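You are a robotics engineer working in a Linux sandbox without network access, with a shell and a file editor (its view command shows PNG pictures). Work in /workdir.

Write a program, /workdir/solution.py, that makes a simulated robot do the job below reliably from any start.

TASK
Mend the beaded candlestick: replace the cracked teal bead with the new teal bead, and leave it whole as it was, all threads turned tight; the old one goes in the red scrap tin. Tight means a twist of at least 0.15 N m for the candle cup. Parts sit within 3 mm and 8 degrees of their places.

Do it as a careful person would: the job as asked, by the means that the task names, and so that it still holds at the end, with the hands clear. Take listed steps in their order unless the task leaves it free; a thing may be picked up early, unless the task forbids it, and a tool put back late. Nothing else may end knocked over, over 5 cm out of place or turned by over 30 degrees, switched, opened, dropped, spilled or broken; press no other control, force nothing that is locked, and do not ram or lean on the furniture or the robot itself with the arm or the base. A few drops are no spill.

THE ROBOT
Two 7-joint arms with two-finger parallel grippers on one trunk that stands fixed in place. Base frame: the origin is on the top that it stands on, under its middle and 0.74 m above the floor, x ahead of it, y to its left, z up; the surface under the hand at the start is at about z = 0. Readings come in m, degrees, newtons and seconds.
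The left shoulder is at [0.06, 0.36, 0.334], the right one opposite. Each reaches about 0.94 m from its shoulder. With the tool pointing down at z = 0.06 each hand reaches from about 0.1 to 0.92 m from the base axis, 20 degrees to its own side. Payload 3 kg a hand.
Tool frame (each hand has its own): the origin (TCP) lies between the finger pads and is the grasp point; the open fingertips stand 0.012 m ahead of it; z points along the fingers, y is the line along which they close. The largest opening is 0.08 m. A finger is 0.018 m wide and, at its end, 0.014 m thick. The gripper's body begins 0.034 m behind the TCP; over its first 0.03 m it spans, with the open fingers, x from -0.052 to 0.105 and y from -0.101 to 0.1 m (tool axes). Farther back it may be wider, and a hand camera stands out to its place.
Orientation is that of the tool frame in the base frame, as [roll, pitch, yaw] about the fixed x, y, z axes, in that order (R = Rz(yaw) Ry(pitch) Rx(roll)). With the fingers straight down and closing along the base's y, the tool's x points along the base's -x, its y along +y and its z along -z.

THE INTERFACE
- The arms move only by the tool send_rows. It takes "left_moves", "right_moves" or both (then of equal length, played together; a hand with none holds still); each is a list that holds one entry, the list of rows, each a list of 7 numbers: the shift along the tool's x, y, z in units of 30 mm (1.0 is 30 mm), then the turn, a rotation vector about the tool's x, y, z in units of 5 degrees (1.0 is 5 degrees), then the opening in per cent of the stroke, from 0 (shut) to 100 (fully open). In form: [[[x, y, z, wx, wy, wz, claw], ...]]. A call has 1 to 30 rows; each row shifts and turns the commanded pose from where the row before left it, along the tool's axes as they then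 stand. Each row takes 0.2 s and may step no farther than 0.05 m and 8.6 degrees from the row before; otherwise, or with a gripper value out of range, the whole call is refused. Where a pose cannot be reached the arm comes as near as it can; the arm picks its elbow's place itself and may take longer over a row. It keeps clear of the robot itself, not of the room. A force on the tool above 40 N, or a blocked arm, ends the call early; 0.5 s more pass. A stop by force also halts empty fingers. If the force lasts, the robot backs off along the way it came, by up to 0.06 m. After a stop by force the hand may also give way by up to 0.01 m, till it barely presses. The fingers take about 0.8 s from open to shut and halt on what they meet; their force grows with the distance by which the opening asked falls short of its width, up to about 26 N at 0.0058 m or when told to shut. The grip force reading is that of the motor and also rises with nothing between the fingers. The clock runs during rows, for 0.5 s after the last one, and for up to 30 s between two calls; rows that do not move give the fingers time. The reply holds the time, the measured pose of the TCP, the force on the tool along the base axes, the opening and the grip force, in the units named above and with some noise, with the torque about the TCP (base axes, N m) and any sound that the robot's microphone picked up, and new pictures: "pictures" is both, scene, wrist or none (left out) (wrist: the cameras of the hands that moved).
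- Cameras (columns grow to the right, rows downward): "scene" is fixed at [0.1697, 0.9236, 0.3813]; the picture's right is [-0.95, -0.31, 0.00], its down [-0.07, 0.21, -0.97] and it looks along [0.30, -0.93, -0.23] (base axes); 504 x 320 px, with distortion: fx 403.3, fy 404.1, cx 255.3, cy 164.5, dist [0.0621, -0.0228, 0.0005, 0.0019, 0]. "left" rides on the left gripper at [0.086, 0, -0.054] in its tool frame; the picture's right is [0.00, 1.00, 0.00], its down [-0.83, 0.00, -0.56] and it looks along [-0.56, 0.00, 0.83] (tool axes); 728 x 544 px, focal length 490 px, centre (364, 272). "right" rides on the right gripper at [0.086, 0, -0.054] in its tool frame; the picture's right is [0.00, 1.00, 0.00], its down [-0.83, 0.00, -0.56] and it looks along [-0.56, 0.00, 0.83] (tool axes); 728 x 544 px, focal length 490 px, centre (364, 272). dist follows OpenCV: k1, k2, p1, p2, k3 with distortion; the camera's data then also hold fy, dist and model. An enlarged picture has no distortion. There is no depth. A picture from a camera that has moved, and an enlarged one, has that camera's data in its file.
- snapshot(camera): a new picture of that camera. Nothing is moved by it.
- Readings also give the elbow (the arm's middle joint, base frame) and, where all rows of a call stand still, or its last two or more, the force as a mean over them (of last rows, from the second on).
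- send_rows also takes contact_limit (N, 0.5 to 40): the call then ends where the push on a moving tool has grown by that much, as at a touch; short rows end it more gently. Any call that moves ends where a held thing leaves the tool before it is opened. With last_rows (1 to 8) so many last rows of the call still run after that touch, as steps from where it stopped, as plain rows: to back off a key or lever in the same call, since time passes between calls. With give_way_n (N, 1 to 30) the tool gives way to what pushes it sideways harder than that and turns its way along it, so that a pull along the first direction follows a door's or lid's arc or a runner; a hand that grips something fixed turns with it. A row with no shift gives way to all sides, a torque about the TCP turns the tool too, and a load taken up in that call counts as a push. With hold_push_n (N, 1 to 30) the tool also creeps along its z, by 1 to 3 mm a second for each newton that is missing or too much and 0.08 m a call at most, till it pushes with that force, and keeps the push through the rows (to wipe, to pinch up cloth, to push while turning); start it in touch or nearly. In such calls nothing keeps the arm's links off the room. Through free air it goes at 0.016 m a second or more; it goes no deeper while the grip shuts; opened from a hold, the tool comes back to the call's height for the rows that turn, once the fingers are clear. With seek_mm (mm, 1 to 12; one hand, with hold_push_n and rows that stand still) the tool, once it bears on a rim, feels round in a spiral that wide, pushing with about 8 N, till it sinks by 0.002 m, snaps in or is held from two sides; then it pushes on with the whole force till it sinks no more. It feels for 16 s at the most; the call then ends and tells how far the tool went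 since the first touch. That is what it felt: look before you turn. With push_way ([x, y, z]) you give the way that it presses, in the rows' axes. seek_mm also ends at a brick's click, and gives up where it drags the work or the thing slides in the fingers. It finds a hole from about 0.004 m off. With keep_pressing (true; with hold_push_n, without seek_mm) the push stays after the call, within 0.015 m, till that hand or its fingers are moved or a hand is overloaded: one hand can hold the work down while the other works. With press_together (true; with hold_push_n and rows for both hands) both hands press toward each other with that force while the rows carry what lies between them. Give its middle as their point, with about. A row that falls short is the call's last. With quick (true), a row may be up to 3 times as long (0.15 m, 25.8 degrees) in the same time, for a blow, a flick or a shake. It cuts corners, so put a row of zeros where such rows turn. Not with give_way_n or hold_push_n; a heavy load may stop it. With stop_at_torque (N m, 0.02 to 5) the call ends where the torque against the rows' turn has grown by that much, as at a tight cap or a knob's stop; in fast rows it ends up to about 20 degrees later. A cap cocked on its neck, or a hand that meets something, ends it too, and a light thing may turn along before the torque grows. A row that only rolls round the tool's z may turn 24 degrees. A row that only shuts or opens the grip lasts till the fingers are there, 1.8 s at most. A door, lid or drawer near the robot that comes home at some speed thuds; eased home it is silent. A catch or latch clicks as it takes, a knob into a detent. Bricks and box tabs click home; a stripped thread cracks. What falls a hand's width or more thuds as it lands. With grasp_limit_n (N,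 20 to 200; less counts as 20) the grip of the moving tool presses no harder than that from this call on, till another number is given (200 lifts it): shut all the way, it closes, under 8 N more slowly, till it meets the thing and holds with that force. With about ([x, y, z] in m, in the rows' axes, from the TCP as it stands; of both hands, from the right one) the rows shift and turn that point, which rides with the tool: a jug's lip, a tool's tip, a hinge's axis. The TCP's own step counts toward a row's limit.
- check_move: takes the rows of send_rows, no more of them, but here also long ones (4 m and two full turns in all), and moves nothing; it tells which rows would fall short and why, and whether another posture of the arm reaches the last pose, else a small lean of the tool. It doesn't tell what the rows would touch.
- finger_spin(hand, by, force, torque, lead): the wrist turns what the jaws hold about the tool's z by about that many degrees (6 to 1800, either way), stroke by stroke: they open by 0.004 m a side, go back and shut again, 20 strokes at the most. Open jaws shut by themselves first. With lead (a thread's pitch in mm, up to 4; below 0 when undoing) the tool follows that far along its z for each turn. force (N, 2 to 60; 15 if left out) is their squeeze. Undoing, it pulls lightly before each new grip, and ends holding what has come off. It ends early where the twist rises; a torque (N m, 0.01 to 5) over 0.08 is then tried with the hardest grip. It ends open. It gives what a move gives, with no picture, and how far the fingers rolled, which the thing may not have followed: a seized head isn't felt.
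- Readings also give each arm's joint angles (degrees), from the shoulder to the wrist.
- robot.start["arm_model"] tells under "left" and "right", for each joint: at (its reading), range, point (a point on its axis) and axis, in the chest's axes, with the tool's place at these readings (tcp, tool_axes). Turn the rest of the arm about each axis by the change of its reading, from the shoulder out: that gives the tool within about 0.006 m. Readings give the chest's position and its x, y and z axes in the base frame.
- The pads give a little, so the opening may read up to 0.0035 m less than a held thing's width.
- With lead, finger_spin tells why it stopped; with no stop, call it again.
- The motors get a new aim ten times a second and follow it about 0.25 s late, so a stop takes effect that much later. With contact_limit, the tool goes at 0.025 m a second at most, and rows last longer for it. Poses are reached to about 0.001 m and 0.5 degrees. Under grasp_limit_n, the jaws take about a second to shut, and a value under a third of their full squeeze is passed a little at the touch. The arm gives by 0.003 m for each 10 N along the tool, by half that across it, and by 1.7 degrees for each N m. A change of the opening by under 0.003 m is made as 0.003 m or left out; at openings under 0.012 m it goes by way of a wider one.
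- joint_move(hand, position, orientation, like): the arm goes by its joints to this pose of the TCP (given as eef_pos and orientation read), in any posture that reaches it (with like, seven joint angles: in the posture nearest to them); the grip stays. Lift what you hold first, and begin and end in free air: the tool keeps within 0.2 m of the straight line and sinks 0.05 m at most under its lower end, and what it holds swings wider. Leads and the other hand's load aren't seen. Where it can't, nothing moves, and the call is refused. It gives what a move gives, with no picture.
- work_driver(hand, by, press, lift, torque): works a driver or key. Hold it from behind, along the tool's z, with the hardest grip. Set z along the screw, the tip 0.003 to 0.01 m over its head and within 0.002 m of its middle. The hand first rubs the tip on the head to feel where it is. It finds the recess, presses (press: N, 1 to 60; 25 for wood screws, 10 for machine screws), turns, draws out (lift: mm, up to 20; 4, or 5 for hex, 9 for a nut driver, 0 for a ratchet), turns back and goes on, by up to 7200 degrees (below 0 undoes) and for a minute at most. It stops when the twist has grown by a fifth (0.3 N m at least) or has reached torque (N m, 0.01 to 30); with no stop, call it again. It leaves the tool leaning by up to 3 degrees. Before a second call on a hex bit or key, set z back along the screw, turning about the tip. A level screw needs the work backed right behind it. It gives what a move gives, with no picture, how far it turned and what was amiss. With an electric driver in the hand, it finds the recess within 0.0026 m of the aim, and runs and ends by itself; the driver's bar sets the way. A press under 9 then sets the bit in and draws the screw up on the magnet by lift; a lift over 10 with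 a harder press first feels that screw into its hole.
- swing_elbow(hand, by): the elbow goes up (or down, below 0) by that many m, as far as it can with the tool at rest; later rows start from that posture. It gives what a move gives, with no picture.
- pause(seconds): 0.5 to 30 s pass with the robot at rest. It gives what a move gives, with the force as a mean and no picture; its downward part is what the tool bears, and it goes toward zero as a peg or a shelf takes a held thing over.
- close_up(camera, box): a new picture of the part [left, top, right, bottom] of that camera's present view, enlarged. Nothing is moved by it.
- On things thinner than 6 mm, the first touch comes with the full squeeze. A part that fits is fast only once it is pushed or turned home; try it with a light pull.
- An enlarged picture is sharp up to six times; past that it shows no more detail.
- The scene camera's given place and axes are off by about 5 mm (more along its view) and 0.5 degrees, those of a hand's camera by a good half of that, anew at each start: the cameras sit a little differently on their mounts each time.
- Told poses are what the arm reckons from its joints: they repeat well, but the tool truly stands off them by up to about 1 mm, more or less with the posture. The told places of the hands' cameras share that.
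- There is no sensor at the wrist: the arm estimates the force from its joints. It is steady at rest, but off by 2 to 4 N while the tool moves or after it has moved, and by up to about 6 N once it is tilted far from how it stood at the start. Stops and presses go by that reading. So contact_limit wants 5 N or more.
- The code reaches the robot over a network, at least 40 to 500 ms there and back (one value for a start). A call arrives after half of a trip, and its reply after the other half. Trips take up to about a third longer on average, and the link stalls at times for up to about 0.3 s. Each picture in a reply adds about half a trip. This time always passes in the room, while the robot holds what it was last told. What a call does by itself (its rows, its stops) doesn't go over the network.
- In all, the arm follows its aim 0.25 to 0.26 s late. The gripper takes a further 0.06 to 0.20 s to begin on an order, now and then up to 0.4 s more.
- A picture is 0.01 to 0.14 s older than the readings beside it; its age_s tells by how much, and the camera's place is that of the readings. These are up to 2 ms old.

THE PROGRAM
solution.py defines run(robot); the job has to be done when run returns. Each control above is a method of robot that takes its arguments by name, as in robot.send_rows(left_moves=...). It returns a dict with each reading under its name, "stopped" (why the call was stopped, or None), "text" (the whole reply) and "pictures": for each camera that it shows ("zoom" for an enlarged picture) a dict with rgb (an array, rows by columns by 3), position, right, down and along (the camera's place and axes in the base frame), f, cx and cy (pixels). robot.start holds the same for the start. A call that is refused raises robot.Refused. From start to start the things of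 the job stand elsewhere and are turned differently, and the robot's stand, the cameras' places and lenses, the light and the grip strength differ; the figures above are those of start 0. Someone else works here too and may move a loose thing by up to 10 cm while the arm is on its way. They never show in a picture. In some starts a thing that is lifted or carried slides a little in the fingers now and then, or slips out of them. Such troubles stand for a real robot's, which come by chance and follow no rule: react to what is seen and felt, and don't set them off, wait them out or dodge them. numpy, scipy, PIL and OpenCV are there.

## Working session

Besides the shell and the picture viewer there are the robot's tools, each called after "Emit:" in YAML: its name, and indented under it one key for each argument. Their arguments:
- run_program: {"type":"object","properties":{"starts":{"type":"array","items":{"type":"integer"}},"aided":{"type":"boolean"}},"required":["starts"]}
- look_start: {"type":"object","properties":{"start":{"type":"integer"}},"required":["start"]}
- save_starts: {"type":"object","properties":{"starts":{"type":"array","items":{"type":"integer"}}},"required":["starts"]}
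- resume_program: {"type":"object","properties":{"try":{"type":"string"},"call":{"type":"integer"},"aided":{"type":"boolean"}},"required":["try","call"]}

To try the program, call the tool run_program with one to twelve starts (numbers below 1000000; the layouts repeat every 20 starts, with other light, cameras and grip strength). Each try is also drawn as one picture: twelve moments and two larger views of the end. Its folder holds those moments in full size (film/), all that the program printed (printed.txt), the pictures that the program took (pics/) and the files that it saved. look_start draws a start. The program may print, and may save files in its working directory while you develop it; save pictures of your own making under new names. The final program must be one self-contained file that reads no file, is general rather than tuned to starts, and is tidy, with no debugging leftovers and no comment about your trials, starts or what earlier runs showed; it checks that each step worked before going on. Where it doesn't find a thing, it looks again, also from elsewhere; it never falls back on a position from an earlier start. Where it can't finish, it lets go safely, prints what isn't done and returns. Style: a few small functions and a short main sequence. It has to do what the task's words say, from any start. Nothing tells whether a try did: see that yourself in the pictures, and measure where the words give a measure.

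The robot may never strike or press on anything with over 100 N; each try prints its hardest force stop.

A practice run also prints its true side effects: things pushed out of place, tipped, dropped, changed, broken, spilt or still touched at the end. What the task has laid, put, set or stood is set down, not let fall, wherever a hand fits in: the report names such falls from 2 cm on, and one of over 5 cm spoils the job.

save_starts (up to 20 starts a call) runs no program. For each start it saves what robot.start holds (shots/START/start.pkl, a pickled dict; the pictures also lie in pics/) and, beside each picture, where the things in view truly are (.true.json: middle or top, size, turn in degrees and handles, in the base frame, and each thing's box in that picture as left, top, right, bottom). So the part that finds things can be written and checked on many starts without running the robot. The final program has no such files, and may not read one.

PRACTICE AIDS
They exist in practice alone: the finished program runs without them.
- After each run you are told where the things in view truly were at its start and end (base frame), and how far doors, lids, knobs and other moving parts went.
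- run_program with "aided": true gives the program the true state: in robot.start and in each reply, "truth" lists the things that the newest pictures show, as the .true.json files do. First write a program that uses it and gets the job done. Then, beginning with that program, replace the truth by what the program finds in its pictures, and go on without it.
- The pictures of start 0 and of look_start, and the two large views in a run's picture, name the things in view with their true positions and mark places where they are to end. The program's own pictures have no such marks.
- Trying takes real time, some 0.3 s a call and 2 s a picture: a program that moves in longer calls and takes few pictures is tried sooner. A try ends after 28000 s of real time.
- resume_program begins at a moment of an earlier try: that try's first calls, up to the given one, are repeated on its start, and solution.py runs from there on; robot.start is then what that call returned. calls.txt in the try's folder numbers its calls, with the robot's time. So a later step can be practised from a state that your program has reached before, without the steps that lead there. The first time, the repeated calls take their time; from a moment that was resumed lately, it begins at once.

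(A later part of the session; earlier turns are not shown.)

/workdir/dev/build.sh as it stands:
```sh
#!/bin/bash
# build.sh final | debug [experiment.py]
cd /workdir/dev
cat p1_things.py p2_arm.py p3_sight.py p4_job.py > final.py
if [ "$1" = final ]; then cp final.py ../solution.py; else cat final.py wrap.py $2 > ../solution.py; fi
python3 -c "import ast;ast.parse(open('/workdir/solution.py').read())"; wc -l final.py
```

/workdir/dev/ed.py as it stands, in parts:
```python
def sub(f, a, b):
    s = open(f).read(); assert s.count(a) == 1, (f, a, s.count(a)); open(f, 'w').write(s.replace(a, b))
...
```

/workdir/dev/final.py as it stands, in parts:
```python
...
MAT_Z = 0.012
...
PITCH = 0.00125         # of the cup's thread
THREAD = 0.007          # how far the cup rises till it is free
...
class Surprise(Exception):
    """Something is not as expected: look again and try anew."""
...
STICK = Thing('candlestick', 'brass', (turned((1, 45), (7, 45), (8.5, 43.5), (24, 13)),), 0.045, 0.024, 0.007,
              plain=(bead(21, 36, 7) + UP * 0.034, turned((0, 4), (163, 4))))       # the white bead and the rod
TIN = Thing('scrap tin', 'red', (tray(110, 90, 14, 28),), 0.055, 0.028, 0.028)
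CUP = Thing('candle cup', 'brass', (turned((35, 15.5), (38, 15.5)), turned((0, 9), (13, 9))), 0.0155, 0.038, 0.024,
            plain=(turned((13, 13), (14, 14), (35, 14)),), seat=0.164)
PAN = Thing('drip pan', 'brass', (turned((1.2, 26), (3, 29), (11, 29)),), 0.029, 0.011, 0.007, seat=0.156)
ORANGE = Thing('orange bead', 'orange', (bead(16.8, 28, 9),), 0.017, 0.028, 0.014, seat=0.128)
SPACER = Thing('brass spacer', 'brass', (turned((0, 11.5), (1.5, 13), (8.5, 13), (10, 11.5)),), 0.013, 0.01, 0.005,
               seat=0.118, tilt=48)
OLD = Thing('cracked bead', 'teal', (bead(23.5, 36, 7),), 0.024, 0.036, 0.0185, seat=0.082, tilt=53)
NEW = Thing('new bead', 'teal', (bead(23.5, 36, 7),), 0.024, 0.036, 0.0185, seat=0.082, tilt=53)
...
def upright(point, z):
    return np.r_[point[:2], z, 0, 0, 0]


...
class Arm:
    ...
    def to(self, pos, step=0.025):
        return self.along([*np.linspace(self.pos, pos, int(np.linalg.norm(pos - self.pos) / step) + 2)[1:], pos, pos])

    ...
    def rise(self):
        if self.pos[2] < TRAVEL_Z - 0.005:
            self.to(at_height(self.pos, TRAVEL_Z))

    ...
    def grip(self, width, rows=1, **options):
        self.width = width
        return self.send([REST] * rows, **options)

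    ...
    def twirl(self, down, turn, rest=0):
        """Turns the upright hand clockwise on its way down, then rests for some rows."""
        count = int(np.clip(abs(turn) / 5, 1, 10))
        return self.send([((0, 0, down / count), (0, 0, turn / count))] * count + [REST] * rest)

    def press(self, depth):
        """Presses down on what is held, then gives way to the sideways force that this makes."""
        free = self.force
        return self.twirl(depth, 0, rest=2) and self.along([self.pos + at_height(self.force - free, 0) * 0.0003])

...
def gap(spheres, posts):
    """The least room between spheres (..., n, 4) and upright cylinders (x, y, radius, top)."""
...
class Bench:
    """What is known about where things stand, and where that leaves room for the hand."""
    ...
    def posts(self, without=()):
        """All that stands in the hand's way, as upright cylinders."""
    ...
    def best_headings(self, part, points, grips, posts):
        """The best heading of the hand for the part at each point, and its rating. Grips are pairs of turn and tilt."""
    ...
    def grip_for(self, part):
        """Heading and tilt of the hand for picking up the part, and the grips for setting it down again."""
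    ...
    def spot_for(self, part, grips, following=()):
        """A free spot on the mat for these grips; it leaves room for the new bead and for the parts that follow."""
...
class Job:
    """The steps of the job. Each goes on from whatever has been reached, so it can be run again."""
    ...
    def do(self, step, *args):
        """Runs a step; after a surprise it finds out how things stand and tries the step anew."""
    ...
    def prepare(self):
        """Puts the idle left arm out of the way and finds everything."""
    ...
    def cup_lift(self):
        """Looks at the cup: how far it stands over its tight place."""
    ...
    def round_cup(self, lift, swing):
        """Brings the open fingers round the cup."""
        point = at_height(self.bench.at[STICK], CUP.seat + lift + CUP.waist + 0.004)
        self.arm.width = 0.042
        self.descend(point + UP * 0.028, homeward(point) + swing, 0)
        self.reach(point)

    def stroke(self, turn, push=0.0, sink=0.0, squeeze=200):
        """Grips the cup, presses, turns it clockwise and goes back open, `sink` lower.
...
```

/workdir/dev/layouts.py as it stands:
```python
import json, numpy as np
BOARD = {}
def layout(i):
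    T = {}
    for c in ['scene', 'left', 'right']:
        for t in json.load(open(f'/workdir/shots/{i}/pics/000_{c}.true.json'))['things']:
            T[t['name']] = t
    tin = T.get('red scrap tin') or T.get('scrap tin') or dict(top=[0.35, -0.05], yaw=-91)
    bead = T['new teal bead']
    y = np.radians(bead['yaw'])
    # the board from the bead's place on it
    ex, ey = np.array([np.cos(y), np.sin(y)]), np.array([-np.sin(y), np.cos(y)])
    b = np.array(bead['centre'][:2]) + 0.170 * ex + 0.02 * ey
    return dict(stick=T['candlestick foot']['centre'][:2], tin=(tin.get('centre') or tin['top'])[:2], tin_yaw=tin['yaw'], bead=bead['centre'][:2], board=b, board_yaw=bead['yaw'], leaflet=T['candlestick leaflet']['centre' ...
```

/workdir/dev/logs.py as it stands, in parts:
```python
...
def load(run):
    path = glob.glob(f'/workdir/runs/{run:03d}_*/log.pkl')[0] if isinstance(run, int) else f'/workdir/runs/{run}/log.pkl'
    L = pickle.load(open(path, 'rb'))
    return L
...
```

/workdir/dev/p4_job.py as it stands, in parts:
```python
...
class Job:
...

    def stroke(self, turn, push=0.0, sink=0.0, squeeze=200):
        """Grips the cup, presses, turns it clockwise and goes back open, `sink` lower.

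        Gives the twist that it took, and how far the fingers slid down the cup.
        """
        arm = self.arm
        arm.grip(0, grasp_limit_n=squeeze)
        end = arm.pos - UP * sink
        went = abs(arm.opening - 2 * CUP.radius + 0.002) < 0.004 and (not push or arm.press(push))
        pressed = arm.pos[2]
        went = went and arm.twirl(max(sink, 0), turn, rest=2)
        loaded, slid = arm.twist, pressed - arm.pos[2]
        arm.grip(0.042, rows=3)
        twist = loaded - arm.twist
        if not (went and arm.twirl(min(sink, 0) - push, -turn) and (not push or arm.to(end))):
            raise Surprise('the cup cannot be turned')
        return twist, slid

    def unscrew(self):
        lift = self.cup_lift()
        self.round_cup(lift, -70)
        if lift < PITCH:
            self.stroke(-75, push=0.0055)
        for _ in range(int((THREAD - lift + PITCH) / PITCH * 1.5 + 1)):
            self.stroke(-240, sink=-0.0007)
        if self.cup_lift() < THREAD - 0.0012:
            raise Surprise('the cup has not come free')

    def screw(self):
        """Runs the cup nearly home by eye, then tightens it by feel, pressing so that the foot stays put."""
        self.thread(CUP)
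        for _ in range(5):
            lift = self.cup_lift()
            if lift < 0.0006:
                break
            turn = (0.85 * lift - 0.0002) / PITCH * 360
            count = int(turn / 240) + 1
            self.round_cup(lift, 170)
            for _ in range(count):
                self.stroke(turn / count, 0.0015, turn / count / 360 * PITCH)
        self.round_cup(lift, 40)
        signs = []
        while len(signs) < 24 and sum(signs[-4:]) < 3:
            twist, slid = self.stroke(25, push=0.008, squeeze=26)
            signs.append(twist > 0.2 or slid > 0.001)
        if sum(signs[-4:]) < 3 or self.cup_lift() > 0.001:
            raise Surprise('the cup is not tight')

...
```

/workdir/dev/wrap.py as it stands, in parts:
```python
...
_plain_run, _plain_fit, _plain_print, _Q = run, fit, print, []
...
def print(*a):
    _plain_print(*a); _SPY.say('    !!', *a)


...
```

```bash
cd /workdir/dev; ls -lt x*.py e*.py | head -8; cat x8.py; echo ------; cat x9.py; echo -----; ls ../runs/034_start106; tail -5 ../runs/034_start106/calls.txt | cut -c1-200
```

```text
-rw-r--r-- 1 agent agent  755 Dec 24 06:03 x9a.py
-rw-r--r-- 1 agent agent  716 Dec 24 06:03 x9.py
-rw-r--r-- 1 agent agent  614 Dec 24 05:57 x8.py
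-rw-r--r-- 1 agent agent  307 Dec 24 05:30 x7.py
-rw-r--r-- 1 agent agent  269 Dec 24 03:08 ed.py
-rw-r--r-- 1 agent agent  907 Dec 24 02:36 x6.py
-rw-r--r-- 1 agent agent   66 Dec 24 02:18 x5.py
-rw-r--r-- 1 agent agent  902 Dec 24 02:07 x4.py


def _experiment(robot):
    job = Job(robot); arm = job.arm; robot.job = job
    def shot(name):
        print(name, arm.pos.round(4), arm.opening, [(t['centre'], t['tilt'], t['yaw']) for t in arm.reply['truth'] if 'cup' in t['name']])
    arm.width = arm.opening
    point = arm.pos
    for i in range(5):
        arm.grip(0.0187, grasp_limit_n=24)
        shot('b')
        try:
            arm.to(point + UP * 0.045, step=0.012)
        except Surprise as s:
            print(s); shot('lost'); break
        shot('c%d' % i)
        arm.to(point, step=0.006)
        arm.grip(0.04, rows=3)
    arm.grip(0.05)
------


def _experiment(robot):
    e = _pickle.load(open('/workdir/runs/%s/log.pkl' % _FROM[0], 'rb'))
    first, e = e[4], e[_FROM[1]]
    names = {t.name: t for t in (STICK, TIN, CUP, PAN, ORANGE, SPACER, OLD, NEW)}
    job = Job(robot); robot.job = job; b = job.bench
    job.arm.width = job.arm.opening
    job.eye.mount, job.eye.grey, b.board = e['mount'], e['grey'], e['board']
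    b.at, b.stack, b.peg = {names[k]: v for k, v in e['at'].items()}, [names[k] for k in e['stack']], first['at']['new bead']
    if OLD not in b.stack and OLD not in b.at:
        job.things.remove(OLD)
    job.take_stock()
    try:
        job.do(job.park, names[_FROM[2]])
    except Trouble as t:
        print(t)
    job.withdraw()
-----
calls.txt
debug.txt
film
film.png
log.pkl
pics
printed.txt
solution.py
511 1122.2 s send_rows
512 1124.0 s send_rows
513 1124.4 s snapshot
514 1129.0 s send_rows
515 1129.4 s snapshot
```

```bash
cd /workdir/runs; grep -n "screw.stroke\|# stroke" 034_start106/debug.txt | grep -v unscrew | tail -36 | sed -e 's/q\[[^]]*\]//' -e 's/| spacer.*| cup/| cup/' -e 's/| new.*//' | cut -c1-200
```

```text
581:480 t=1069 screw.stroke  r[265.4 233.6 193.6] h266/-0 F[0 0 1] Tz0.09 op41.6/0   ~ 
582:481 t=1070 screw.stroke  r[263.7 231.5 193.2] h291/-0 F[0 2 1] Tz0.03 op41.6/0   ~ 
583:482 t=1072 screw.stroke  r[264.0 233.7 193.6] h291/-0 F[-0 2 0] Tz0.02 op41.6/0   ~ 
584:    # stroke turn 25 twist 0.09 slid 0.0
585:483 t=1074 screw.stroke  r[263.9 233.6 193.7] h291/-0 F[-0 2 1] Tz0.00 op28.7/28   ~ 
586:484 t=1075 screw.stroke  r[263.9 233.8 193.7] h291/-0 F[-2 -4 15] Tz0.00 op28.7/29   ~ pan 264,231,161 t0 y-107 | cup 265,231,183 t0 y-159
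587:485 t=1076 screw.stroke  r[263.9 233.8 193.7] h291/-0 F[-1 -0 16] Tz0.00 op28.7/27   ~ cup 265,230,183 t0 y-159
588:486 t=1078 screw.stroke  r[265.1 233.6 192.9] h266/-0 F[3 1 13] Tz0.12 op28.7/28   ~ new 264,230,100 t0 y-27 | cup 265,230,183 t0 y179
589:487 t=1080 screw.stroke  r[265.2 233.6 192.8] h266/-0 F[0 1 0] Tz0.03 op41.6/0   ~ 
590:488 t=1082 screw.stroke  r[263.0 232.1 193.9] h291/-0 F[0 1 1] Tz0.00 op41.6/0   ~ 
591:489 t=1084 screw.stroke  r[264.4 233.9 193.9] h291/-0 F[0 0 1] Tz0.02 op41.6/0   ~ 
592:    # stroke turn 25 twist 0.09 slid 0.8
593:490 t=1085 screw.stroke  r[263.9 233.7 194.0] h291/-0 F[-2 -1 1] Tz0.05 op28.4/28   ~ orange 265,230,142 t0 y-143
594:491 t=1087 screw.stroke  r[264.0 233.9 193.9] h291/-0 F[-3 -5 17] Tz0.00 op28.4/28   ~ pan 265,230,161 t0 y-108
595:492 t=1088 screw.stroke  r[263.9 233.9 193.9] h291/-0 F[-1 -2 16] Tz0.05 op28.4/28   ~ 
596:493 t=1090 screw.stroke  r[265.7 233.7 192.2] h266/-0 F[1 3 11] Tz0.18 op28.1/28   ~ foot 265,229,93 t0 y-113 
597:494 t=1092 screw.stroke  r[265.8 233.7 192.2] h266/-0 F[-1 1 0] Tz0.03 op41.9/0   ~ 
598:495 t=1094 screw.stroke  r[263.9 232.6 193.9] h291/0 F[-0 1 0] Tz-0.03 op41.9/0   ~ 
599:496 t=1096 screw.stroke  r[264.1 233.9 193.7] h291/0 F[-0 1 0] Tz0.01 op41.9/0   ~ 
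600:    # stroke turn 25 twist 0.15 slid 1.7
601:497 t=1098 screw.stroke  r[263.8 233.7 193.8] h291/0 F[-0 0 1] Tz0.02 op28.4/28   ~ 
602:498 t=1099 screw.stroke  r[263.8 234.2 193.8] h291/0 F[-2 -6 17] Tz0.07 op28.4/28   ~ foot 265,230,93 t0 y-113 | orange 265,230,142 t0 y-145 | cup 265,230,183 t0 y161
603:499 t=1100 screw.stroke  r[263.8 233.9 193.7] h291/-0 F[-1 -0 16] Tz0.12 op28.4/28   ~ orange 265,229,142 t0 y-145
604:500 t=1103 screw.stroke  r[265.5 232.7 190.9] h266/-0 F[4 2 10] Tz0.03 op28.4/28   ~ foot 265,227,93 t0 y-117 
605:501 t=1105 screw.stroke  r[265.7 232.7 190.8] h266/-0 F[-0 1 1] Tz-0.06 op42.2/0   ~ pan 265,227,161 t0 y-114
606:502 t=1107 screw.stroke  r[263.3 231.3 193.8] h291/0 F[0 2 1] Tz-0.01 op42.2/0   ~ 
607:503 t=1108 screw.stroke  r[263.8 234.0 193.6] h291/0 F[-0 2 1] Tz0.05 op42.2/0   ~ 
608:    # stroke turn 25 twist 0.09 slid 2.8
609:504 t=1110 screw.stroke  r[263.3 233.6 193.7] h291/0 F[-2 0 2] Tz-0.05 op28.1/28   ~ cup 266,227,183 t0 y154
610:505 t=1111 screw.stroke  r[263.7 234.5 193.6] h291/0 F[-4 -5 19] Tz-0.03 op28.1/28   ~ foot 266,227,94 t0 y-117 
611:506 t=1112 screw.stroke  r[263.2 233.8 193.6] h291/0 F[-2 -3 17] Tz0.01 op28.1/28   ~ foot 266,227,93 t0 y-117 | orange 265,227,142 t0 y-149 | pan 265,227,161 t0 y-114 | cup 266,227,183 t0 y154
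612:507 t=1115 screw.stroke  r[265.2 233.8 190.3] h266/-0 F[1 3 9] Tz0.08 op28.1/27   ~ foot 265,224,93 t0 y-125 
613:508 t=1117 screw.stroke  r[265.2 233.8 190.2] h266/-0 F[0 1 1] Tz0.07 op42.2/0   ~ cup 265,224,183 t0 y146
614:509 t=1119 screw.stroke  r[263.4 233.0 193.6] h291/-0 F[-0 2 2] Tz0.00 op42.2/0   ~ 
615:510 t=1120 screw.stroke  r[263.6 233.0 193.6] h291/-0 F[-0 2 2] Tz0.00 op42.2/0   ~ 
616:    # stroke turn 25 twist 0.01 slid 3.3
```

```bash
cd /workdir/dev; cat > x10.py <<'EOF'


def _experiment(robot):
    job = Job(robot); robot.job = job; arm = job.arm; b = job.bench
    arm.width = arm.opening
    r = robot.snapshot(camera='right')
    def truth(r, key):
        return next(t for t in r['truth'] if key in t['name'])
    c = np.array(truth(r, 'cup')['centre'])
    b.at[STICK] = upright(c, MAT_Z)
    job.round_cup(0, 40)
    def show(name):
        r = arm.reply
        try:
            cup, foot = truth(r, 'cup'), truth(r, 'foot')
            _plain_print(name, 'h%.1f z%.1f Tz %.3f F%s cup-foot %.1f foot %.1f' % (arm.heading, arm.pos[2] * 1000, arm.twist, arm.force.round(), (cup['yaw'] - foot['yaw']) % 360, foot['yaw']))
        except StopIteration:
            _plain_print(name, 'Tz', arm.twist)
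    arm.twirl(0, 6); show('free cw'); arm.twirl(0, 2); show('free cw'); arm.twirl(0, 2); show('free cw')
    for k in range(2):
        arm.grip(0, grasp_limit_n=200); show('gripped')
        arm.press(0.009); show('pressed')
        for i in range(9):
            arm.twirl(0.0002, 2); show('turn')
        arm.grip(0.042, rows=3); show('open')
        arm.twirl(-0.0108, 0); arm.twirl(0, 2); show('free cw')
    arm.rise()
EOF
./build.sh debug x10.py
```

```text
1087 final.py
```

Emit:
resume_program:
  try: "034_start106"
  call: 513
  aided: true

```text
start 106: the program ran to its end; ended at 1178 s after 41 calls; force stops 0; side effects: none; picture: runs/035_start106/film.png
truly, at the start (base frame, m): candlestick foot middle [0.267, 0.227, 0.093], turned -108.0 degrees; brass spacer middle [0.267, 0.227, 0.041], turned -108.0 degrees; large white bead middle [0.267, 0.227, 0.064], turned -108.0 degrees; new teal bead middle [0.289, 0.352, 0.03], turned -94.0 degrees; brass spacer middle [0.267, 0.227, 0.123], turned -108.0 degrees; large orange bead middle [0.267, 0.227, 0.142], turned -108.0 degrees; drip pan middle [0.267, 0.227, 0.161], turned -108.0 degrees; candle cup middle [0.267, 0.227, 0.183], turned -108.0 degrees; cracked teal bead middle [0.267, 0.227, 0.1], turned -108.0 degrees; scrap tin top [0.325, -0.031, 0.016], turned -94.0 degrees; candlestick leaflet middle [0.568, 0.18, 0.133], turned -88.0 degrees; red scrap tin middle [0.325, -0.031, 0.026], turned -94.0 degrees; repair board middle [0.298, 0.181, 0.012], turned -94.0 degrees
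truly, at the end (base frame, m): candlestick foot middle [0.265, 0.225, 0.093], turned -127.0 degrees; brass spacer middle [0.265, 0.225, 0.041], turned -127.0 degrees; large white bead middle [0.265, 0.225, 0.064], turned -127.0 degrees; new teal bead middle [0.265, 0.226, 0.1], turned -43.0 degrees; brass spacer middle [0.265, 0.226, 0.123], turned -87.0 degrees; large orange bead middle [0.265, 0.225, 0.142], turned -159.0 degrees; drip pan middle [0.265, 0.226, 0.161], turned -125.0 degrees; candle cup middle [0.265, 0.225, 0.183], turned 131.0 degrees; cracked teal bead middle [0.325, -0.03, 0.037], turned -119.0 degrees; repair board middle [0.298, 0.182, 0.012], turned -94.0 degrees; candlestick leaflet middle [0.568, 0.18, 0.133], turned -88.0 degrees; red scrap tin middle [0.325, -0.03, 0.026], turned -94.0 degrees
free cw h284.6 z191.9 Tz 0.030 F[-0.  1.  1.] cup-foot 271.0 foot -125.0
free cw h282.4 z191.8 Tz -0.010 F[-0.  1.  1.] cup-foot 271.0 foot -125.0
free cw h280.5 z191.7 Tz 0.030 F[0. 1. 1.] cup-foot 271.0 foot -125.0
gripped h280.6 z191.6 Tz 0.060 F[-1.  1.  1.] cup-foot 271.0 foot -125.0
pressed h280.7 z191.6 Tz 0.070 F[-2. -2. 18.] cup-foot 271.0 foot -125.0
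turn h279.2 z191.5 Tz 0.320 F[-2. -0. 18.] cup-foot 270.0 foot -125.0
turn h277.3 z191.4 Tz 0.500 F[-2. -1. 18.] cup-foot 268.0 foot -125.0
turn h275.4 z191.4 Tz 0.320 F[-2. -0. 18.] cup-foot 266.0 foot -125.0
turn h273.3 z191.4 Tz 0.370 F[-2. -1. 18.] cup-foot 264.0 foot -125.0
turn h271.3 z191.3 Tz 0.410 F[-3. -1. 18.] cup-foot 262.0 foot -125.0
turn h269.3 z191.3 Tz 0.400 F[-3. -1. 18.] cup-foot 261.0 foot -126.0
turn h267.3 z190.9 Tz 0.390 F[-3. -0. 18.] cup-foot 261.0 foot -126.0
turn h265.2 z190.5 Tz 0.350 F[-3.  1. 17.] cup-foot 260.0 foot -126.0
turn h263.4 z190.1 Tz 0.300 F[-2.  1. 17.] cup-foot 260.0 foot -126.0
open h263.2 z190.0 Tz 0.020 F[-0.  1.  1.] cup-foot 259.0 foot -126.0
free cw h260.8 z191.9 Tz 0.070 F[1. 1. 2.] cup-foot 259.0 foot -126.0
gripped h260.9 z191.9 Tz 0.150 F[-1.  1.  2.] cup-foot 259.0 foot -126.0
pressed h260.9 z191.7 Tz 0.090 F[-1. -1. 19.] cup-foot 259.0 foot -126.0
turn h259.4 z191.4 Tz 0.280 F[-2. -0. 18.] cup-foot 259.0 foot -126.0
turn h257.0 z191.1 Tz 0.230 F[-3.  0. 18.] cup-foot 259.0 foot -126.0
turn h255.0 z190.7 Tz 0.250 F[-3.  2. 16.] cup-foot 258.0 foot -126.0
turn h253.3 z190.4 Tz 0.330 F[-2.  3. 15.] cup-foot 258.0 foot -126.0
turn h251.0 z189.9 Tz 0.140 F[-2.  2. 16.] cup-foot 258.0 foot -126.0
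turn h249.0 z189.5 Tz 0.250 F[-3. -0. 17.] cup-foot 258.0 foot -126.0
turn h247.2 z189.2 Tz 0.210 F[-3.  0. 16.] cup-foot 257.0 foot -126.0
turn h244.9 z188.6 Tz 0.160 F[-4.  1. 16.] cup-foot 258.0 foot -127.0
turn h243.1 z188.3 Tz 0.190 F[-4.  2. 15.] cup-foot 258.0 foot -127.0
open h243.0 z188.3 Tz 0.130 F[-1.  1.  2.] cup-foot 258.0 foot -127.0
free cw h240.6 z192.1 Tz 0.060 F[-0.  1.  2.] cup-foot 258.0 foot -127.0
```

```bash
cd /workdir/dev; cat > fy.py <<'EOF'
import re, sys, glob
for d in sorted(glob.glob('/workdir/runs/' + sys.argv[1])):
    f0 = f = None; p0 = p = None; lift = []
    for l in open(d + '/debug.txt'):
        if 'take_off.at_rod' in l: break
        m = re.search(r'foot (\d+),(-?\d+),\d+ t(\S+) y(-?\d+)', l)
        if m:
            f, p = int(m[4]), (int(m[1]), int(m[2]))
            if f0 is None: f0, p0 = f, p
        m = re.search(r'# lift_of candle cup (\S+)', l)
        if m: lift.append(m[1])
    print(d.split('/')[-1], 'turn', f - f0, 'shift', (p[0] - p0[0], p[1] - p0[1]), 'lift', lift)
EOF
python3 fy.py '034_*'; cat > x11.py <<'EOF'


def _unscrew(self):
    lift = self.cup_lift()
    self.round_cup(lift, -70)
    if lift < PITCH:
        self.stroke(-75, push=0.0055)
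    for _ in range(int((THREAD - lift + PITCH) / PITCH * 1.5 + 1)):
        self.stroke(-240, push=0.002, sink=-0.0007)
    if self.cup_lift() < THREAD - 0.0012:
        raise Surprise('the cup has not come free')


Job.unscrew = _unscrew


def _experiment(robot):
    job = Job(robot); robot.job = job
    job.prepare()
    job.do(job.park, CUP)
EOF
./build.sh debug x11.py
```

```text
034_start100 turn 0 shift (-1, 1) lift ['-0.21', '-0.14', '7.45']
034_start101 turn 0 shift (0, -1) lift ['-0.33', '-0.3', '7.47']
034_start103 turn 27 shift (-2, 0) lift ['-0.24', '-0.16', '7.35']
034_start104 turn 0 shift (0, 0) lift ['0.12', '0.08', '7.72']
034_start105 turn 0 shift (0, 1) lift ['-0.3', '-0.13', '7.53']
034_start106 turn 1 shift (-1, 1) lift ['-0.37', '-0.31', '7.11']
034_start110 turn 0 shift (0, -1) lift ['0.02', '-0.0', '7.35']
034_start112 turn 0 shift (0, 0) lift ['-0.14', '-0.21', '7.58']
034_start114 turn 1 shift (1, -1) lift ['-0.62', '-0.67', '7.1']
034_start116 turn 0 shift (0, 0) lift ['-0.04', '0.08', '7.27']
034_start117 turn 3 shift (-1, 1) lift ['-0.15', '0.03', '7.46']
034_start119 turn 4 shift (0, 1) lift ['-0.23', '-0.26', '7.01']
1087 final.py
```

Emit:
run_program:
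  starts: [103,14,101,119,110,116]
  aided: true

```text
start 103: the program ran to its end; ended at 230 s after 130 calls; force stops 0; side effects: none; picture: runs/036_start103/film.png
truly, at the start (base frame, m): candlestick foot middle [0.289, 0.11, 0.093], turned -86.0 degrees; brass spacer middle [0.289, 0.11, 0.041], turned -86.0 degrees; large white bead middle [0.289, 0.11, 0.064], turned -86.0 degrees; new teal bead middle [0.322, 0.226, 0.03], turned -87.0 degrees; brass spacer middle [0.289, 0.11, 0.123], turned -86.0 degrees; large orange bead middle [0.289, 0.11, 0.142], turned -86.0 degrees; drip pan middle [0.289, 0.11, 0.161], turned -86.0 degrees; candle cup middle [0.289, 0.11, 0.183], turned -86.0 degrees; cracked teal bead middle [0.289, 0.11, 0.1], turned -86.0 degrees; scrap tin top [0.383, -0.02, 0.016], turned -33.0 degrees; candlestick leaflet middle [0.622, 0.062, 0.133], turned -90.0 degrees; red scrap tin middle [0.383, -0.02, 0.026], turned -33.0 degrees; repair board middle [0.35, 0.057, 0.012], turned -87.0 degrees
truly, at the end (base frame, m): candlestick foot middle [0.288, 0.11, 0.093], turned -85.0 degrees; new teal bead middle [0.322, 0.226, 0.03], turned -87.0 degrees; candle cup middle [0.26, 0.295, 0.031], turned 157.0 degrees; repair board middle [0.35, 0.057, 0.012], turned -87.0 degrees; red scrap tin middle [0.382, -0.02, 0.026], turned -33.0 degrees; candlestick leaflet middle [0.622, 0.062, 0.133], turned -90.0 degrees

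start 14: the program ran to its end; ended at 217 s after 123 calls; force stops 0; side effects: none; picture: runs/036_start14/film.png
truly, at the start (base frame, m): candlestick foot middle [0.156, 0.1, 0.093], turned -119.0 degrees; brass spacer middle [0.156, 0.1, 0.041], turned -119.0 degrees; large white bead middle [0.156, 0.1, 0.064], turned -119.0 degrees; new teal bead middle [0.188, 0.174, 0.03], turned -91.0 degrees; brass spacer middle [0.156, 0.1, 0.123], turned -119.0 degrees; large orange bead middle [0.156, 0.1, 0.142], turned -119.0 degrees; drip pan middle [0.156, 0.1, 0.161], turned -119.0 degrees; candle cup middle [0.156, 0.1, 0.183], turned -119.0 degrees; cracked teal bead middle [0.156, 0.1, 0.1], turned -119.0 degrees; scrap tin top [0.271, -0.072, 0.016], turned 13.0 degrees; candlestick leaflet middle [0.477, 0.061, 0.133], turned -89.0 degrees; red scrap tin middle [0.271, -0.072, 0.026], turned 13.0 degrees
truly, at the end (base frame, m): candlestick foot middle [0.154, 0.104, 0.093], turned -113.0 degrees; brass spacer middle [0.154, 0.104, 0.041], turned -113.0 degrees; large white bead middle [0.154, 0.104, 0.064], turned -113.0 degrees; new teal bead middle [0.187, 0.174, 0.03], turned -91.0 degrees; brass spacer middle [0.154, 0.104, 0.123], turned -113.0 degrees; large orange bead middle [0.154, 0.104, 0.142], turned -113.0 degrees; drip pan middle [0.154, 0.104, 0.162], turned -112.0 degrees; candle cup middle [0.3, 0.26, 0.031], turned 145.0 degrees; cracked teal bead middle [0.154, 0.104, 0.1], turned -113.0 degrees; scrap tin top [0.271, -0.072, 0.016], turned 13.0 degrees; candlestick leaflet middle [0.477, 0.061, 0.133], turned -89.0 degrees; repair board middle [0.206, 0.004, 0.012], turned -91.0 degrees; red scrap tin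 middle [0.271, -0.072, 0.026], turned 13.0 degrees

start 101: the program ran to its end; ended at 230 s after 130 calls; force stops 0; side effects: none; picture: runs/036_start101/film.png
truly, at the start (base frame, m): candlestick foot middle [0.323, -0.018, 0.093], turned -113.0 degrees; brass spacer middle [0.323, -0.018, 0.041], turned -113.0 degrees; large white bead middle [0.323, -0.018, 0.064], turned -113.0 degrees; new teal bead middle [0.317, 0.182, 0.03], turned -92.0 degrees; brass spacer middle [0.323, -0.018, 0.123], turned -113.0 degrees; large orange bead middle [0.323, -0.018, 0.142], turned -113.0 degrees; drip pan middle [0.323, -0.018, 0.161], turned -113.0 degrees; candle cup middle [0.323, -0.018, 0.183], turned -113.0 degrees; cracked teal bead middle [0.323, -0.018, 0.1], turned -113.0 degrees; scrap tin top [0.364, -0.2, 0.016], turned -92.0 degrees; candlestick leaflet middle [0.593, 0.015, 0.133], turned -87.0 degrees; red scrap tin middle [0.364, -0.2, 0.026], turned -92.0 degrees
truly, at the end (base frame, m): candlestick foot middle [0.323, -0.017, 0.093], turned -111.0 degrees; brass spacer middle [0.323, -0.017, 0.041], turned -111.0 degrees; large white bead middle [0.323, -0.017, 0.064], turned -111.0 degrees; new teal bead middle [0.317, 0.182, 0.03], turned -92.0 degrees; brass spacer middle [0.323, -0.017, 0.123], turned -111.0 degrees; large orange bead middle [0.323, -0.017, 0.142], turned -111.0 degrees; drip pan middle [0.323, -0.017, 0.162], turned -111.0 degrees; candle cup middle [0.413, 0.156, 0.031], turned 43.0 degrees; cracked teal bead middle [0.323, -0.017, 0.1], turned -111.0 degrees; scrap tin top [0.364, -0.2, 0.016], turned -92.0 degrees; repair board middle [0.331, 0.012, 0.012], turned -92.0 degrees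; candlestick leaflet middle [0.593, 0.015, 0.133], turned -87.0 degrees; red scrap tin middle [0.364, -0.2, 0.026], turned -92.0 degrees

start 119: the program ran to its end; ended at 224 s after 123 calls; force stops 0; side effects: none; picture: runs/036_start119/film.png
truly, at the start (base frame, m): candlestick foot middle [0.278, 0.194, 0.093], turned -124.0 degrees; brass spacer middle [0.278, 0.194, 0.041], turned -124.0 degrees; large white bead middle [0.278, 0.194, 0.064], turned -124.0 degrees; new teal bead middle [0.271, 0.304, 0.03], turned -93.0 degrees; brass spacer middle [0.278, 0.194, 0.123], turned -124.0 degrees; large orange bead middle [0.278, 0.194, 0.142], turned -124.0 degrees; drip pan middle [0.278, 0.194, 0.161], turned -124.0 degrees; candle cup middle [0.278, 0.194, 0.183], turned -124.0 degrees; cracked teal bead middle [0.278, 0.194, 0.1], turned -124.0 degrees; candlestick leaflet middle [0.565, 0.119, 0.133], turned -92.0 degrees; red scrap tin middle [0.312, -0.079, 0.026], turned -93.0 degrees
truly, at the end (base frame, m): candlestick foot middle [0.278, 0.195, 0.093], turned -123.0 degrees; brass spacer middle [0.278, 0.195, 0.041], turned -123.0 degrees; large white bead middle [0.278, 0.195, 0.064], turned -123.0 degrees; new teal bead middle [0.271, 0.304, 0.03], turned -93.0 degrees; brass spacer middle [0.278, 0.195, 0.123], turned -123.0 degrees; large orange bead middle [0.278, 0.195, 0.142], turned -123.0 degrees; drip pan middle [0.278, 0.195, 0.162], turned -123.0 degrees; candle cup middle [0.34, 0.073, 0.031], turned -149.0 degrees; cracked teal bead middle [0.278, 0.195, 0.1], turned -123.0 degrees; repair board middle [0.282, 0.133, 0.012], turned -93.0 degrees; red scrap tin middle [0.312, -0.079, 0.026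], turned -93.0 degrees; candlestick leaflet middle [0.565, 0.119, 0.133], turned -92.0 degrees

start 110: the program ran to its end; ended at 221 s after 123 calls; force stops 0; side effects: none; picture: runs/036_start110/film.png
truly, at the start (base frame, m): candlestick foot middle [0.354, 0.244, 0.093], turned -55.0 degrees; brass spacer middle [0.354, 0.244, 0.041], turned -55.0 degrees; large white bead middle [0.354, 0.244, 0.064], turned -55.0 degrees; new teal bead middle [0.274, 0.292, 0.03], turned -88.0 degrees; brass spacer middle [0.354, 0.244, 0.123], turned -55.0 degrees; large orange bead middle [0.354, 0.244, 0.142], turned -55.0 degrees; drip pan middle [0.354, 0.244, 0.161], turned -55.0 degrees; candle cup middle [0.354, 0.244, 0.183], turned -55.0 degrees; cracked teal bead middle [0.354, 0.244, 0.1], turned -55.0 degrees; candlestick leaflet middle [0.571, 0.207, 0.133], turned -92.0 degrees
truly, at the end (base frame, m): candlestick foot middle [0.355, 0.243, 0.093], turned -54.0 degrees; brass spacer middle [0.355, 0.243, 0.041], turned -54.0 degrees; large white bead middle [0.355, 0.243, 0.064], turned -54.0 degrees; new teal bead middle [0.274, 0.292, 0.03], turned -88.0 degrees; brass spacer middle [0.355, 0.243, 0.123], turned -54.0 degrees; large orange bead middle [0.355, 0.243, 0.142], turned -53.0 degrees; drip pan middle [0.355, 0.243, 0.162], turned -53.0 degrees; candle cup middle [0.367, 0.133, 0.031], turned -123.0 degrees; cracked teal bead middle [0.355, 0.243, 0.1], turned -54.0 degrees; repair board middle [0.299, 0.123, 0.012], turned -88.0 degrees; red scrap tin middle [0.271, 0.065, 0.026], turned 111.0 degrees; candlestick leaflet middle [0.571, 0.207, 0.133], turned -92.0 degrees

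start 116: the program ran to its end; ended at 217 s after 123 calls; force stops 0; side effects: none; picture: runs/036_start116/film.png
truly, at the start (base frame, m): candlestick foot middle [0.285, 0.174, 0.093], turned -105.0 degrees; brass spacer middle [0.285, 0.174, 0.041], turned -105.0 degrees; large white bead middle [0.285, 0.174, 0.064], turned -105.0 degrees; new teal bead middle [0.33, 0.262, 0.03], turned -98.0 degrees; brass spacer middle [0.285, 0.174, 0.123], turned -105.0 degrees; large orange bead middle [0.285, 0.174, 0.142], turned -105.0 degrees; drip pan middle [0.285, 0.174, 0.161], turned -105.0 degrees; candle cup middle [0.285, 0.174, 0.183], turned -105.0 degrees; cracked teal bead middle [0.285, 0.174, 0.1], turned -105.0 degrees; candlestick leaflet middle [0.626, 0.024, 0.133], turned -90.0 degrees; repair board middle [0.325, 0.09, 0.012], turned -98.0 degrees; red scrap tin middle [0.334, -0.123, 0.026], turned -98.0 degrees
truly, at the end (base frame, m): candlestick foot middle [0.286, 0.174, 0.093], turned -105.0 degrees; brass spacer middle [0.286, 0.174, 0.041], turned -105.0 degrees; large white bead middle [0.286, 0.174, 0.064], turned -105.0 degrees; new teal bead middle [0.331, 0.262, 0.03], turned -98.0 degrees; brass spacer middle [0.286, 0.174, 0.123], turned -104.0 degrees; large orange bead middle [0.286, 0.174, 0.142], turned -104.0 degrees; drip pan middle [0.286, 0.174, 0.162], turned -104.0 degrees; candle cup middle [0.367, 0.045, 0.031], turned -124.0 degrees; cracked teal bead middle [0.286, 0.174, 0.1], turned -104.0 degrees; repair board middle [0.326, 0.09, 0.012], turned -98.0 degrees; red scrap tin middle [0.334, -0.123, 0.026], turned -98.0 degrees; candlestick leaflet middle [0.626, 0.024, 0.133],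 turned -90.0 degrees
```

```bash
cd /workdir/dev; cat plan2.py; cat ed.py; grep -n "SHOT" ../runs/034_start119/debug.txt | grep "new bead" | cut -c1-110 | head -8
```

```text
from vt import *
from layouts import layout
from multiprocessing import Pool
def one(i):
    L = layout(i); B = Bench(); t0 = time.time()
    P = lambda v, yaw=0: np.r_[v, MAT_Z, 0, 0, yaw]
    B.board = P(L['board'], L['board_yaw']); B.at = {STICK: P(L['stick']), TIN: P(L['tin'], L['tin_yaw']), NEW: P(L['bead'])}; B.peg = B.at[NEW]
    R = lambda p, s, g, w=(): int(round(1000 * B.best_headings(p, s[None, :3], g, B.posts([p, *w]))[1][0]))
    out = ['peg %d' % R(NEW, B.at[NEW], [(0, 53)])]
    for p in [CUP, PAN, ORANGE, SPACER]:
        r = R(p, at_height(B.at[STICK], p.seat), [(0, p.tilt)], [STICK]); B.stack.pop()
        s = B.spot_for(p, [(0, p.tilt)], *([[SPACER] if B.stack[:2] == [OLD, SPACER] else []] if 'following' in B.spot_for.__code__.co_varnames[:B.spot_for.__code__.co_argcount] else []))
        out.append('%s %d>%d' % (p.name.split()[-1][:3], r, R(p, s, [(0, p.tilt)]))); B.at[p] = upright(s, s[2])
    out.append('old %d' % R(OLD, at_height(B.at[STICK], OLD.seat), [(0, 53)], [STICK])); B.stack.pop()
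    for p in [NEW, SPACER, ORANGE, PAN, CUP]:
        h, t, g = B.grip_for(p); txt = '| %s %d' % (p.name.split()[-1][:3], R(p, B.at[p], [(0, p.tilt)]))
        if t != p.tilt:
            txt += ' t%d:%d' % (t, R(p, B.at[p], [(0, t)])); del B.at[p]
            s = B.spot_for(p, g); B.at[p] = upright(s, s[2]); txt += ' >%d,%d' % (R(p, s, g), R(p, s, [(0, p.tilt)]))
        del B.at[p]; txt += ' rod %d' % R(p, at_height(B.at[STICK], p.seat), [(0, p.tilt)], [STICK]) if p is NEW else ''; B.stack.append(p); out.append(txt)
    return '%2d %s %.1fs' % (i, ' '.join(out), time.time() - t0)
with Pool(4) as p: print('\n'.join(p.map(one, range(20))))
def sub(f, a, b):
    s = open(f).read(); assert s.count(a) == 1, (f, a, s.count(a)); open(f, 'w').write(s.replace(a, b))
def between(f, a, b, new):
    s = open(f).read(); i = s.index(a); j = s.index(b, i + 1) if b else len(s); open(f, 'w').write(s[:i] + new + s[j:])
216:179 SHOT 23 thread.take.pick.come_over.hover new bead ~ 
222:184 SHOT 24 thread.take.pick new bead ~ 
232:193 SHOT 25 thread.park.set_down.come_over.hover new bead ~ 
240:201 SHOT 26 thread.park.set_down new bead ~ 
245:204 SHOT 27 thread.pick.come_over.hover new bead ~ 
251:209 SHOT 28 thread.pick new bead ~ 
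270:220 SHOT 30 thread.park.set_down.come_over.hover new bead ~ 
280:230 SHOT 31 thread.park.set_down.inspect.circle.hover new bead ~ 
```

```bash
cd /workdir/dev; cat > x12.py <<'EOF'


def _experiment(robot):
    job = Job(robot); robot.job = job; arm = job.arm; b = job.bench
    arm.width = arm.opening
    r = robot.snapshot(camera='right')
    c = np.array(next(t for t in r['truth'] if 'cup' in t['name'])['centre'])
    b.at[STICK] = upright(c, MAT_Z)
    job.round_cup(0, 100)
    arm.grip(0, grasp_limit_n=200)
    arm.twirl(0, 70, rest=2)
    arm.grip(0.042, rows=3)
    arm.rise()
EOF
./build.sh debug x12.py
```

```text
1087 final.py
```

Emit:
resume_program:
  try: "034_start106"
  call: 513
  aided: true

```text
start 106: the program ran to its end; ended at 1147 s after 11 calls; force stops 0; side effects: none; picture: runs/037_start106/film.png
truly, at the start (base frame, m): candlestick foot middle [0.267, 0.227, 0.093], turned -108.0 degrees; brass spacer middle [0.267, 0.227, 0.041], turned -108.0 degrees; large white bead middle [0.267, 0.227, 0.064], turned -108.0 degrees; new teal bead middle [0.289, 0.352, 0.03], turned -94.0 degrees; brass spacer middle [0.267, 0.227, 0.123], turned -108.0 degrees; large orange bead middle [0.267, 0.227, 0.142], turned -108.0 degrees; drip pan middle [0.267, 0.227, 0.161], turned -108.0 degrees; candle cup middle [0.267, 0.227, 0.183], turned -108.0 degrees; cracked teal bead middle [0.267, 0.227, 0.1], turned -108.0 degrees; scrap tin top [0.325, -0.031, 0.016], turned -94.0 degrees; candlestick leaflet middle [0.568, 0.18, 0.133], turned -88.0 degrees; red scrap tin middle [0.325, -0.031, 0.026], turned -94.0 degrees; repair board middle [0.298, 0.181, 0.012], turned -94.0 degrees
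truly, at the end (base frame, m): candlestick foot middle [0.265, 0.225, 0.093], turned 176.0 degrees; brass spacer middle [0.265, 0.225, 0.041], turned 175.0 degrees; large white bead middle [0.265, 0.225, 0.064], turned 175.0 degrees; new teal bead middle [0.265, 0.226, 0.1], turned -100.0 degrees; brass spacer middle [0.265, 0.226, 0.123], turned -144.0 degrees; large orange bead middle [0.264, 0.225, 0.142], turned 144.0 degrees; drip pan middle [0.264, 0.226, 0.161], turned 179.0 degrees; candle cup middle [0.265, 0.225, 0.183], turned 86.0 degrees; cracked teal bead middle [0.325, -0.03, 0.037], turned -119.0 degrees; repair board middle [0.298, 0.182, 0.012], turned -94.0 degrees; candlestick leaflet middle [0.568, 0.18, 0.133], turned -88.0 degrees; red scrap tin middle [0.325, -0.03, 0.026], turned -94.0 degrees
```

```bash
cd /workdir/dev; python3 - <<'EOF'
from ed import *
sub('p4_job.py', "def stroke(self, turn, push=0.0, sink=0.0, squeeze=200):", "def stroke(self, turn, push, sink=0.0, squeeze=200):")
sub('p4_job.py', " < 0.004 and (not push or arm.press(push))", " < 0.004 and arm.press(push)")
sub('p4_job.py', " and (not push or arm.to(end))):", " and arm.to(end)):")
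sub('p4_job.py', "self.stroke(-240, sink=-0.0007)", "self.stroke(-240, push=0.002, sink=-0.0007)")
sub('p4_job.py', "self.stroke(turn / count, 0.0015, turn / count / 360 * PITCH)", "self.stroke(turn / count, push=0.0015, sink=turn / count / 360 * PITCH)")
EOF
./build.sh final; cat > t30.py <<'EOF'
from vt import *
import pickle
log = pickle.load(open('/workdir/runs/034_start119/log.pkl', 'rb'))
names = {t.name: t for t in (STICK, TIN, CUP, PAN, ORANGE, SPACER, OLD, NEW)}
e = log[25]; B = Bench(); B.board = e['board']; B.peg = log[4]['at']['new bead']
B.at = {names[k]: v for k, v in e['at'].items()}; B.stack = []
print({k.name: (v[:2] * 1000).round() for k, v in B.at.items()}, B.board)
s = B.spot_for(NEW, [(0, 0)]); print(s)
grid, edge = B.grid(0.015, 0.035); posts = B.posts([NEW])
room = gap(np.c_[grid, np.full(len(grid), NEW.radius)][:, None], posts) - 0.008
r53 = B.best_headings(NEW, grid, [(0, 53)], posts); r0 = B.best_headings(NEW, grid, [(0, 0)], posts)
m = np.minimum(np.minimum(r53[1], r0[1]), room + 0.005)
for i in np.argsort(-m)[:8]: print((grid[i][:2] * 1000).round(), 'room %.1f r53 %.1f (h%.0f) r0 %.1f' % (room[i] * 1000, r53[1][i] * 1000, r53[0][i], r0[1][i] * 1000))
for shot in (27,):
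    e = log[shot]; B.at = {names[k]: v for k, v in e['at'].items()}
    print(B.at[NEW], B.grip_for(NEW), B.best_headings(NEW, B.at[NEW][None, :3], [(0, 53)], B.posts([NEW])))
EOF
python3 t30.py; python3 plan2.py
```

```text
1087 final.py
{'candlestick': array([279., 195.]), 'scrap tin': array([312., -78.]), 'candle cup': array([341.,  73.]), 'drip pan': array([279., 108.]), 'orange bead': array([227.,   5.]), 'brass spacer': array([216., 110.])} [  0.28    0.136   0.012   0.      0.    -93.   ]
[0.32339886 0.35903434 0.012     ]
[323. 359.] room 38.5 r53 6.5 (h130) r0 6.3
[261. 377.] room 35.2 r53 7.7 (h150) r0 6.2
[245. 378.] room 39.7 r53 5.6 (h151) r0 5.5
[196.  50.] room 6.3 r53 5.5 (h267) r0 10.0
[244. 348.] room 13.3 r53 3.6 (h165) r0 3.6
[259. 347.] room 6.0 r53 2.6 (h164) r0 15.9
[276. 362.] room 19.0 r53 2.1 (h148) r0 11.6
[292. 361.] room 22.0 r53 2.1 (h147) r0 10.1
[0.32386385 0.36120567 0.012      0.         0.         0.        ] (np.float64(180.0), -15, [(0, -15)]) (array([129.90419997]), array([0.00608384]))
 0 peg -7 cup 28>25 pan 28>20 bea 28>21 spa 28>26 old 28 | bea 2 rod 28 | spa 26 | bea 21 | pan 20 | cup 26 4.5s
 1 peg 23 cup 28>26 pan 28>25 bea 28>21 spa 28>25 old 28 | bea 16 rod 28 | spa 26 | bea 23 | pan 26 | cup 26 5.1s
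 2 peg 0 cup 28>26 pan 28>27 bea 28>21 spa 28>21 old 28 | bea 6 rod 28 | spa 21 | bea 21 | pan 27 | cup 26 4.4s
 3 peg 13 cup 28>26 pan 28>16 bea 28>15 spa 28>26 old 28 | bea 13 rod 28 | spa 26 | bea 15 | pan 16 | cup 26 4.4s
 4 peg -33 cup 28>27 pan 28>24 bea 28>25 spa 26>25 old 26 | bea -28 t0:16 >20,18 rod 26 | spa 25 | bea 25 | pan 25 | cup 27 4.7s
 5 peg 11 cup 28>22 pan 28>19 bea 28>19 spa 28>19 old 28 | bea 11 rod 28 | spa 19 | bea 19 | pan 20 | cup 22 4.8s
 6 peg -8 cup 28>26 pan 28>17 bea 28>25 spa 27>19 old 27 | bea -2 t0:15 >18,8 rod 27 | spa 19 | bea 25 | pan 17 | cup 26 5.1s
 7 peg -12 cup 28>22 pan 28>26 bea 28>24 spa 28>26 old 28 | bea -7 t0:23 >26,16 rod 28 | spa 26 | bea 24 | pan 26 | cup 22 4.6s
 8 peg -13 cup 28>26 pan 28>26 bea 28>21 spa 28>25 old 26 | bea -13 t0:17 >9,9 rod 26 | spa 25 | bea 21 | pan 26 | cup 26 4.9s
 9 peg -4 cup 28>27 pan 28>19 bea 28>18 spa 28>26 old 28 | bea -4 t-15:19 >16,15 rod 28 | spa 26 | bea 18 | pan 19 | cup 27 4.6s
10 peg -32 cup 28>22 pan 28>22 bea 28>21 spa 25>26 old 25 | bea -26 t0:4 >27,17 rod 25 | spa 26 | bea 21 | pan 22 | cup 22 4.9s
11 peg 8 cup 28>26 pan 28>19 bea 28>15 spa 28>23 old 28 | bea 8 rod 28 | spa 23 | bea 15 | pan 19 | cup 26 4.4s
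12 peg -12 cup 22>15 pan 22>6 bea 21>14 spa 28>14 old 28 | bea -12 t0:24 >13,8 rod 28 | spa 14 | bea 14 | pan 6 | cup 15 5.2s
13 peg 3 cup 28>27 pan 28>26 bea 28>25 spa 28>24 old 28 | bea 3 rod 28 | spa 24 | bea 25 | pan 26 | cup 27 4.4s
14 peg 6 cup 28>26 pan 28>12 bea 28>14 spa 27>11 old 27 | bea 6 rod 27 | spa 11 | bea 14 | pan 12 | cup 26 5.1s
15 peg -3 cup 28>26 pan 28>21 bea 28>19 spa 28>26 old 28 | bea -3 t0:24 >27,13 rod 28 | spa 26 | bea 19 | pan 21 | cup 26 4.8s
16 peg -11 cup 28>26 pan 28>19 bea 28>21 spa 28>26 old 28 | bea -4 t0:19 >27,13 rod 28 | spa 26 | bea 21 | pan 19 | cup 26 2.9s
17 peg 5 cup 28>21 pan 28>8 bea 28>25 spa 28>12 old 27 | bea 5 rod 27 | spa 12 | bea 25 | pan 8 | cup 21 2.0s
18 peg -1 cup 28>22 pan 28>13 bea 28>15 spa 28>23 old 28 | bea 13 rod 28 | spa 23 | bea 15 | pan 13 | cup 22 2.6s
19 peg -14 cup 28>23 pan 28>21 bea 28>21 spa 28>18 old 26 | bea -14 t0:13 >26,11 rod 26 | spa 18 | bea 21 | pan 21 | cup 23 2.5s
```

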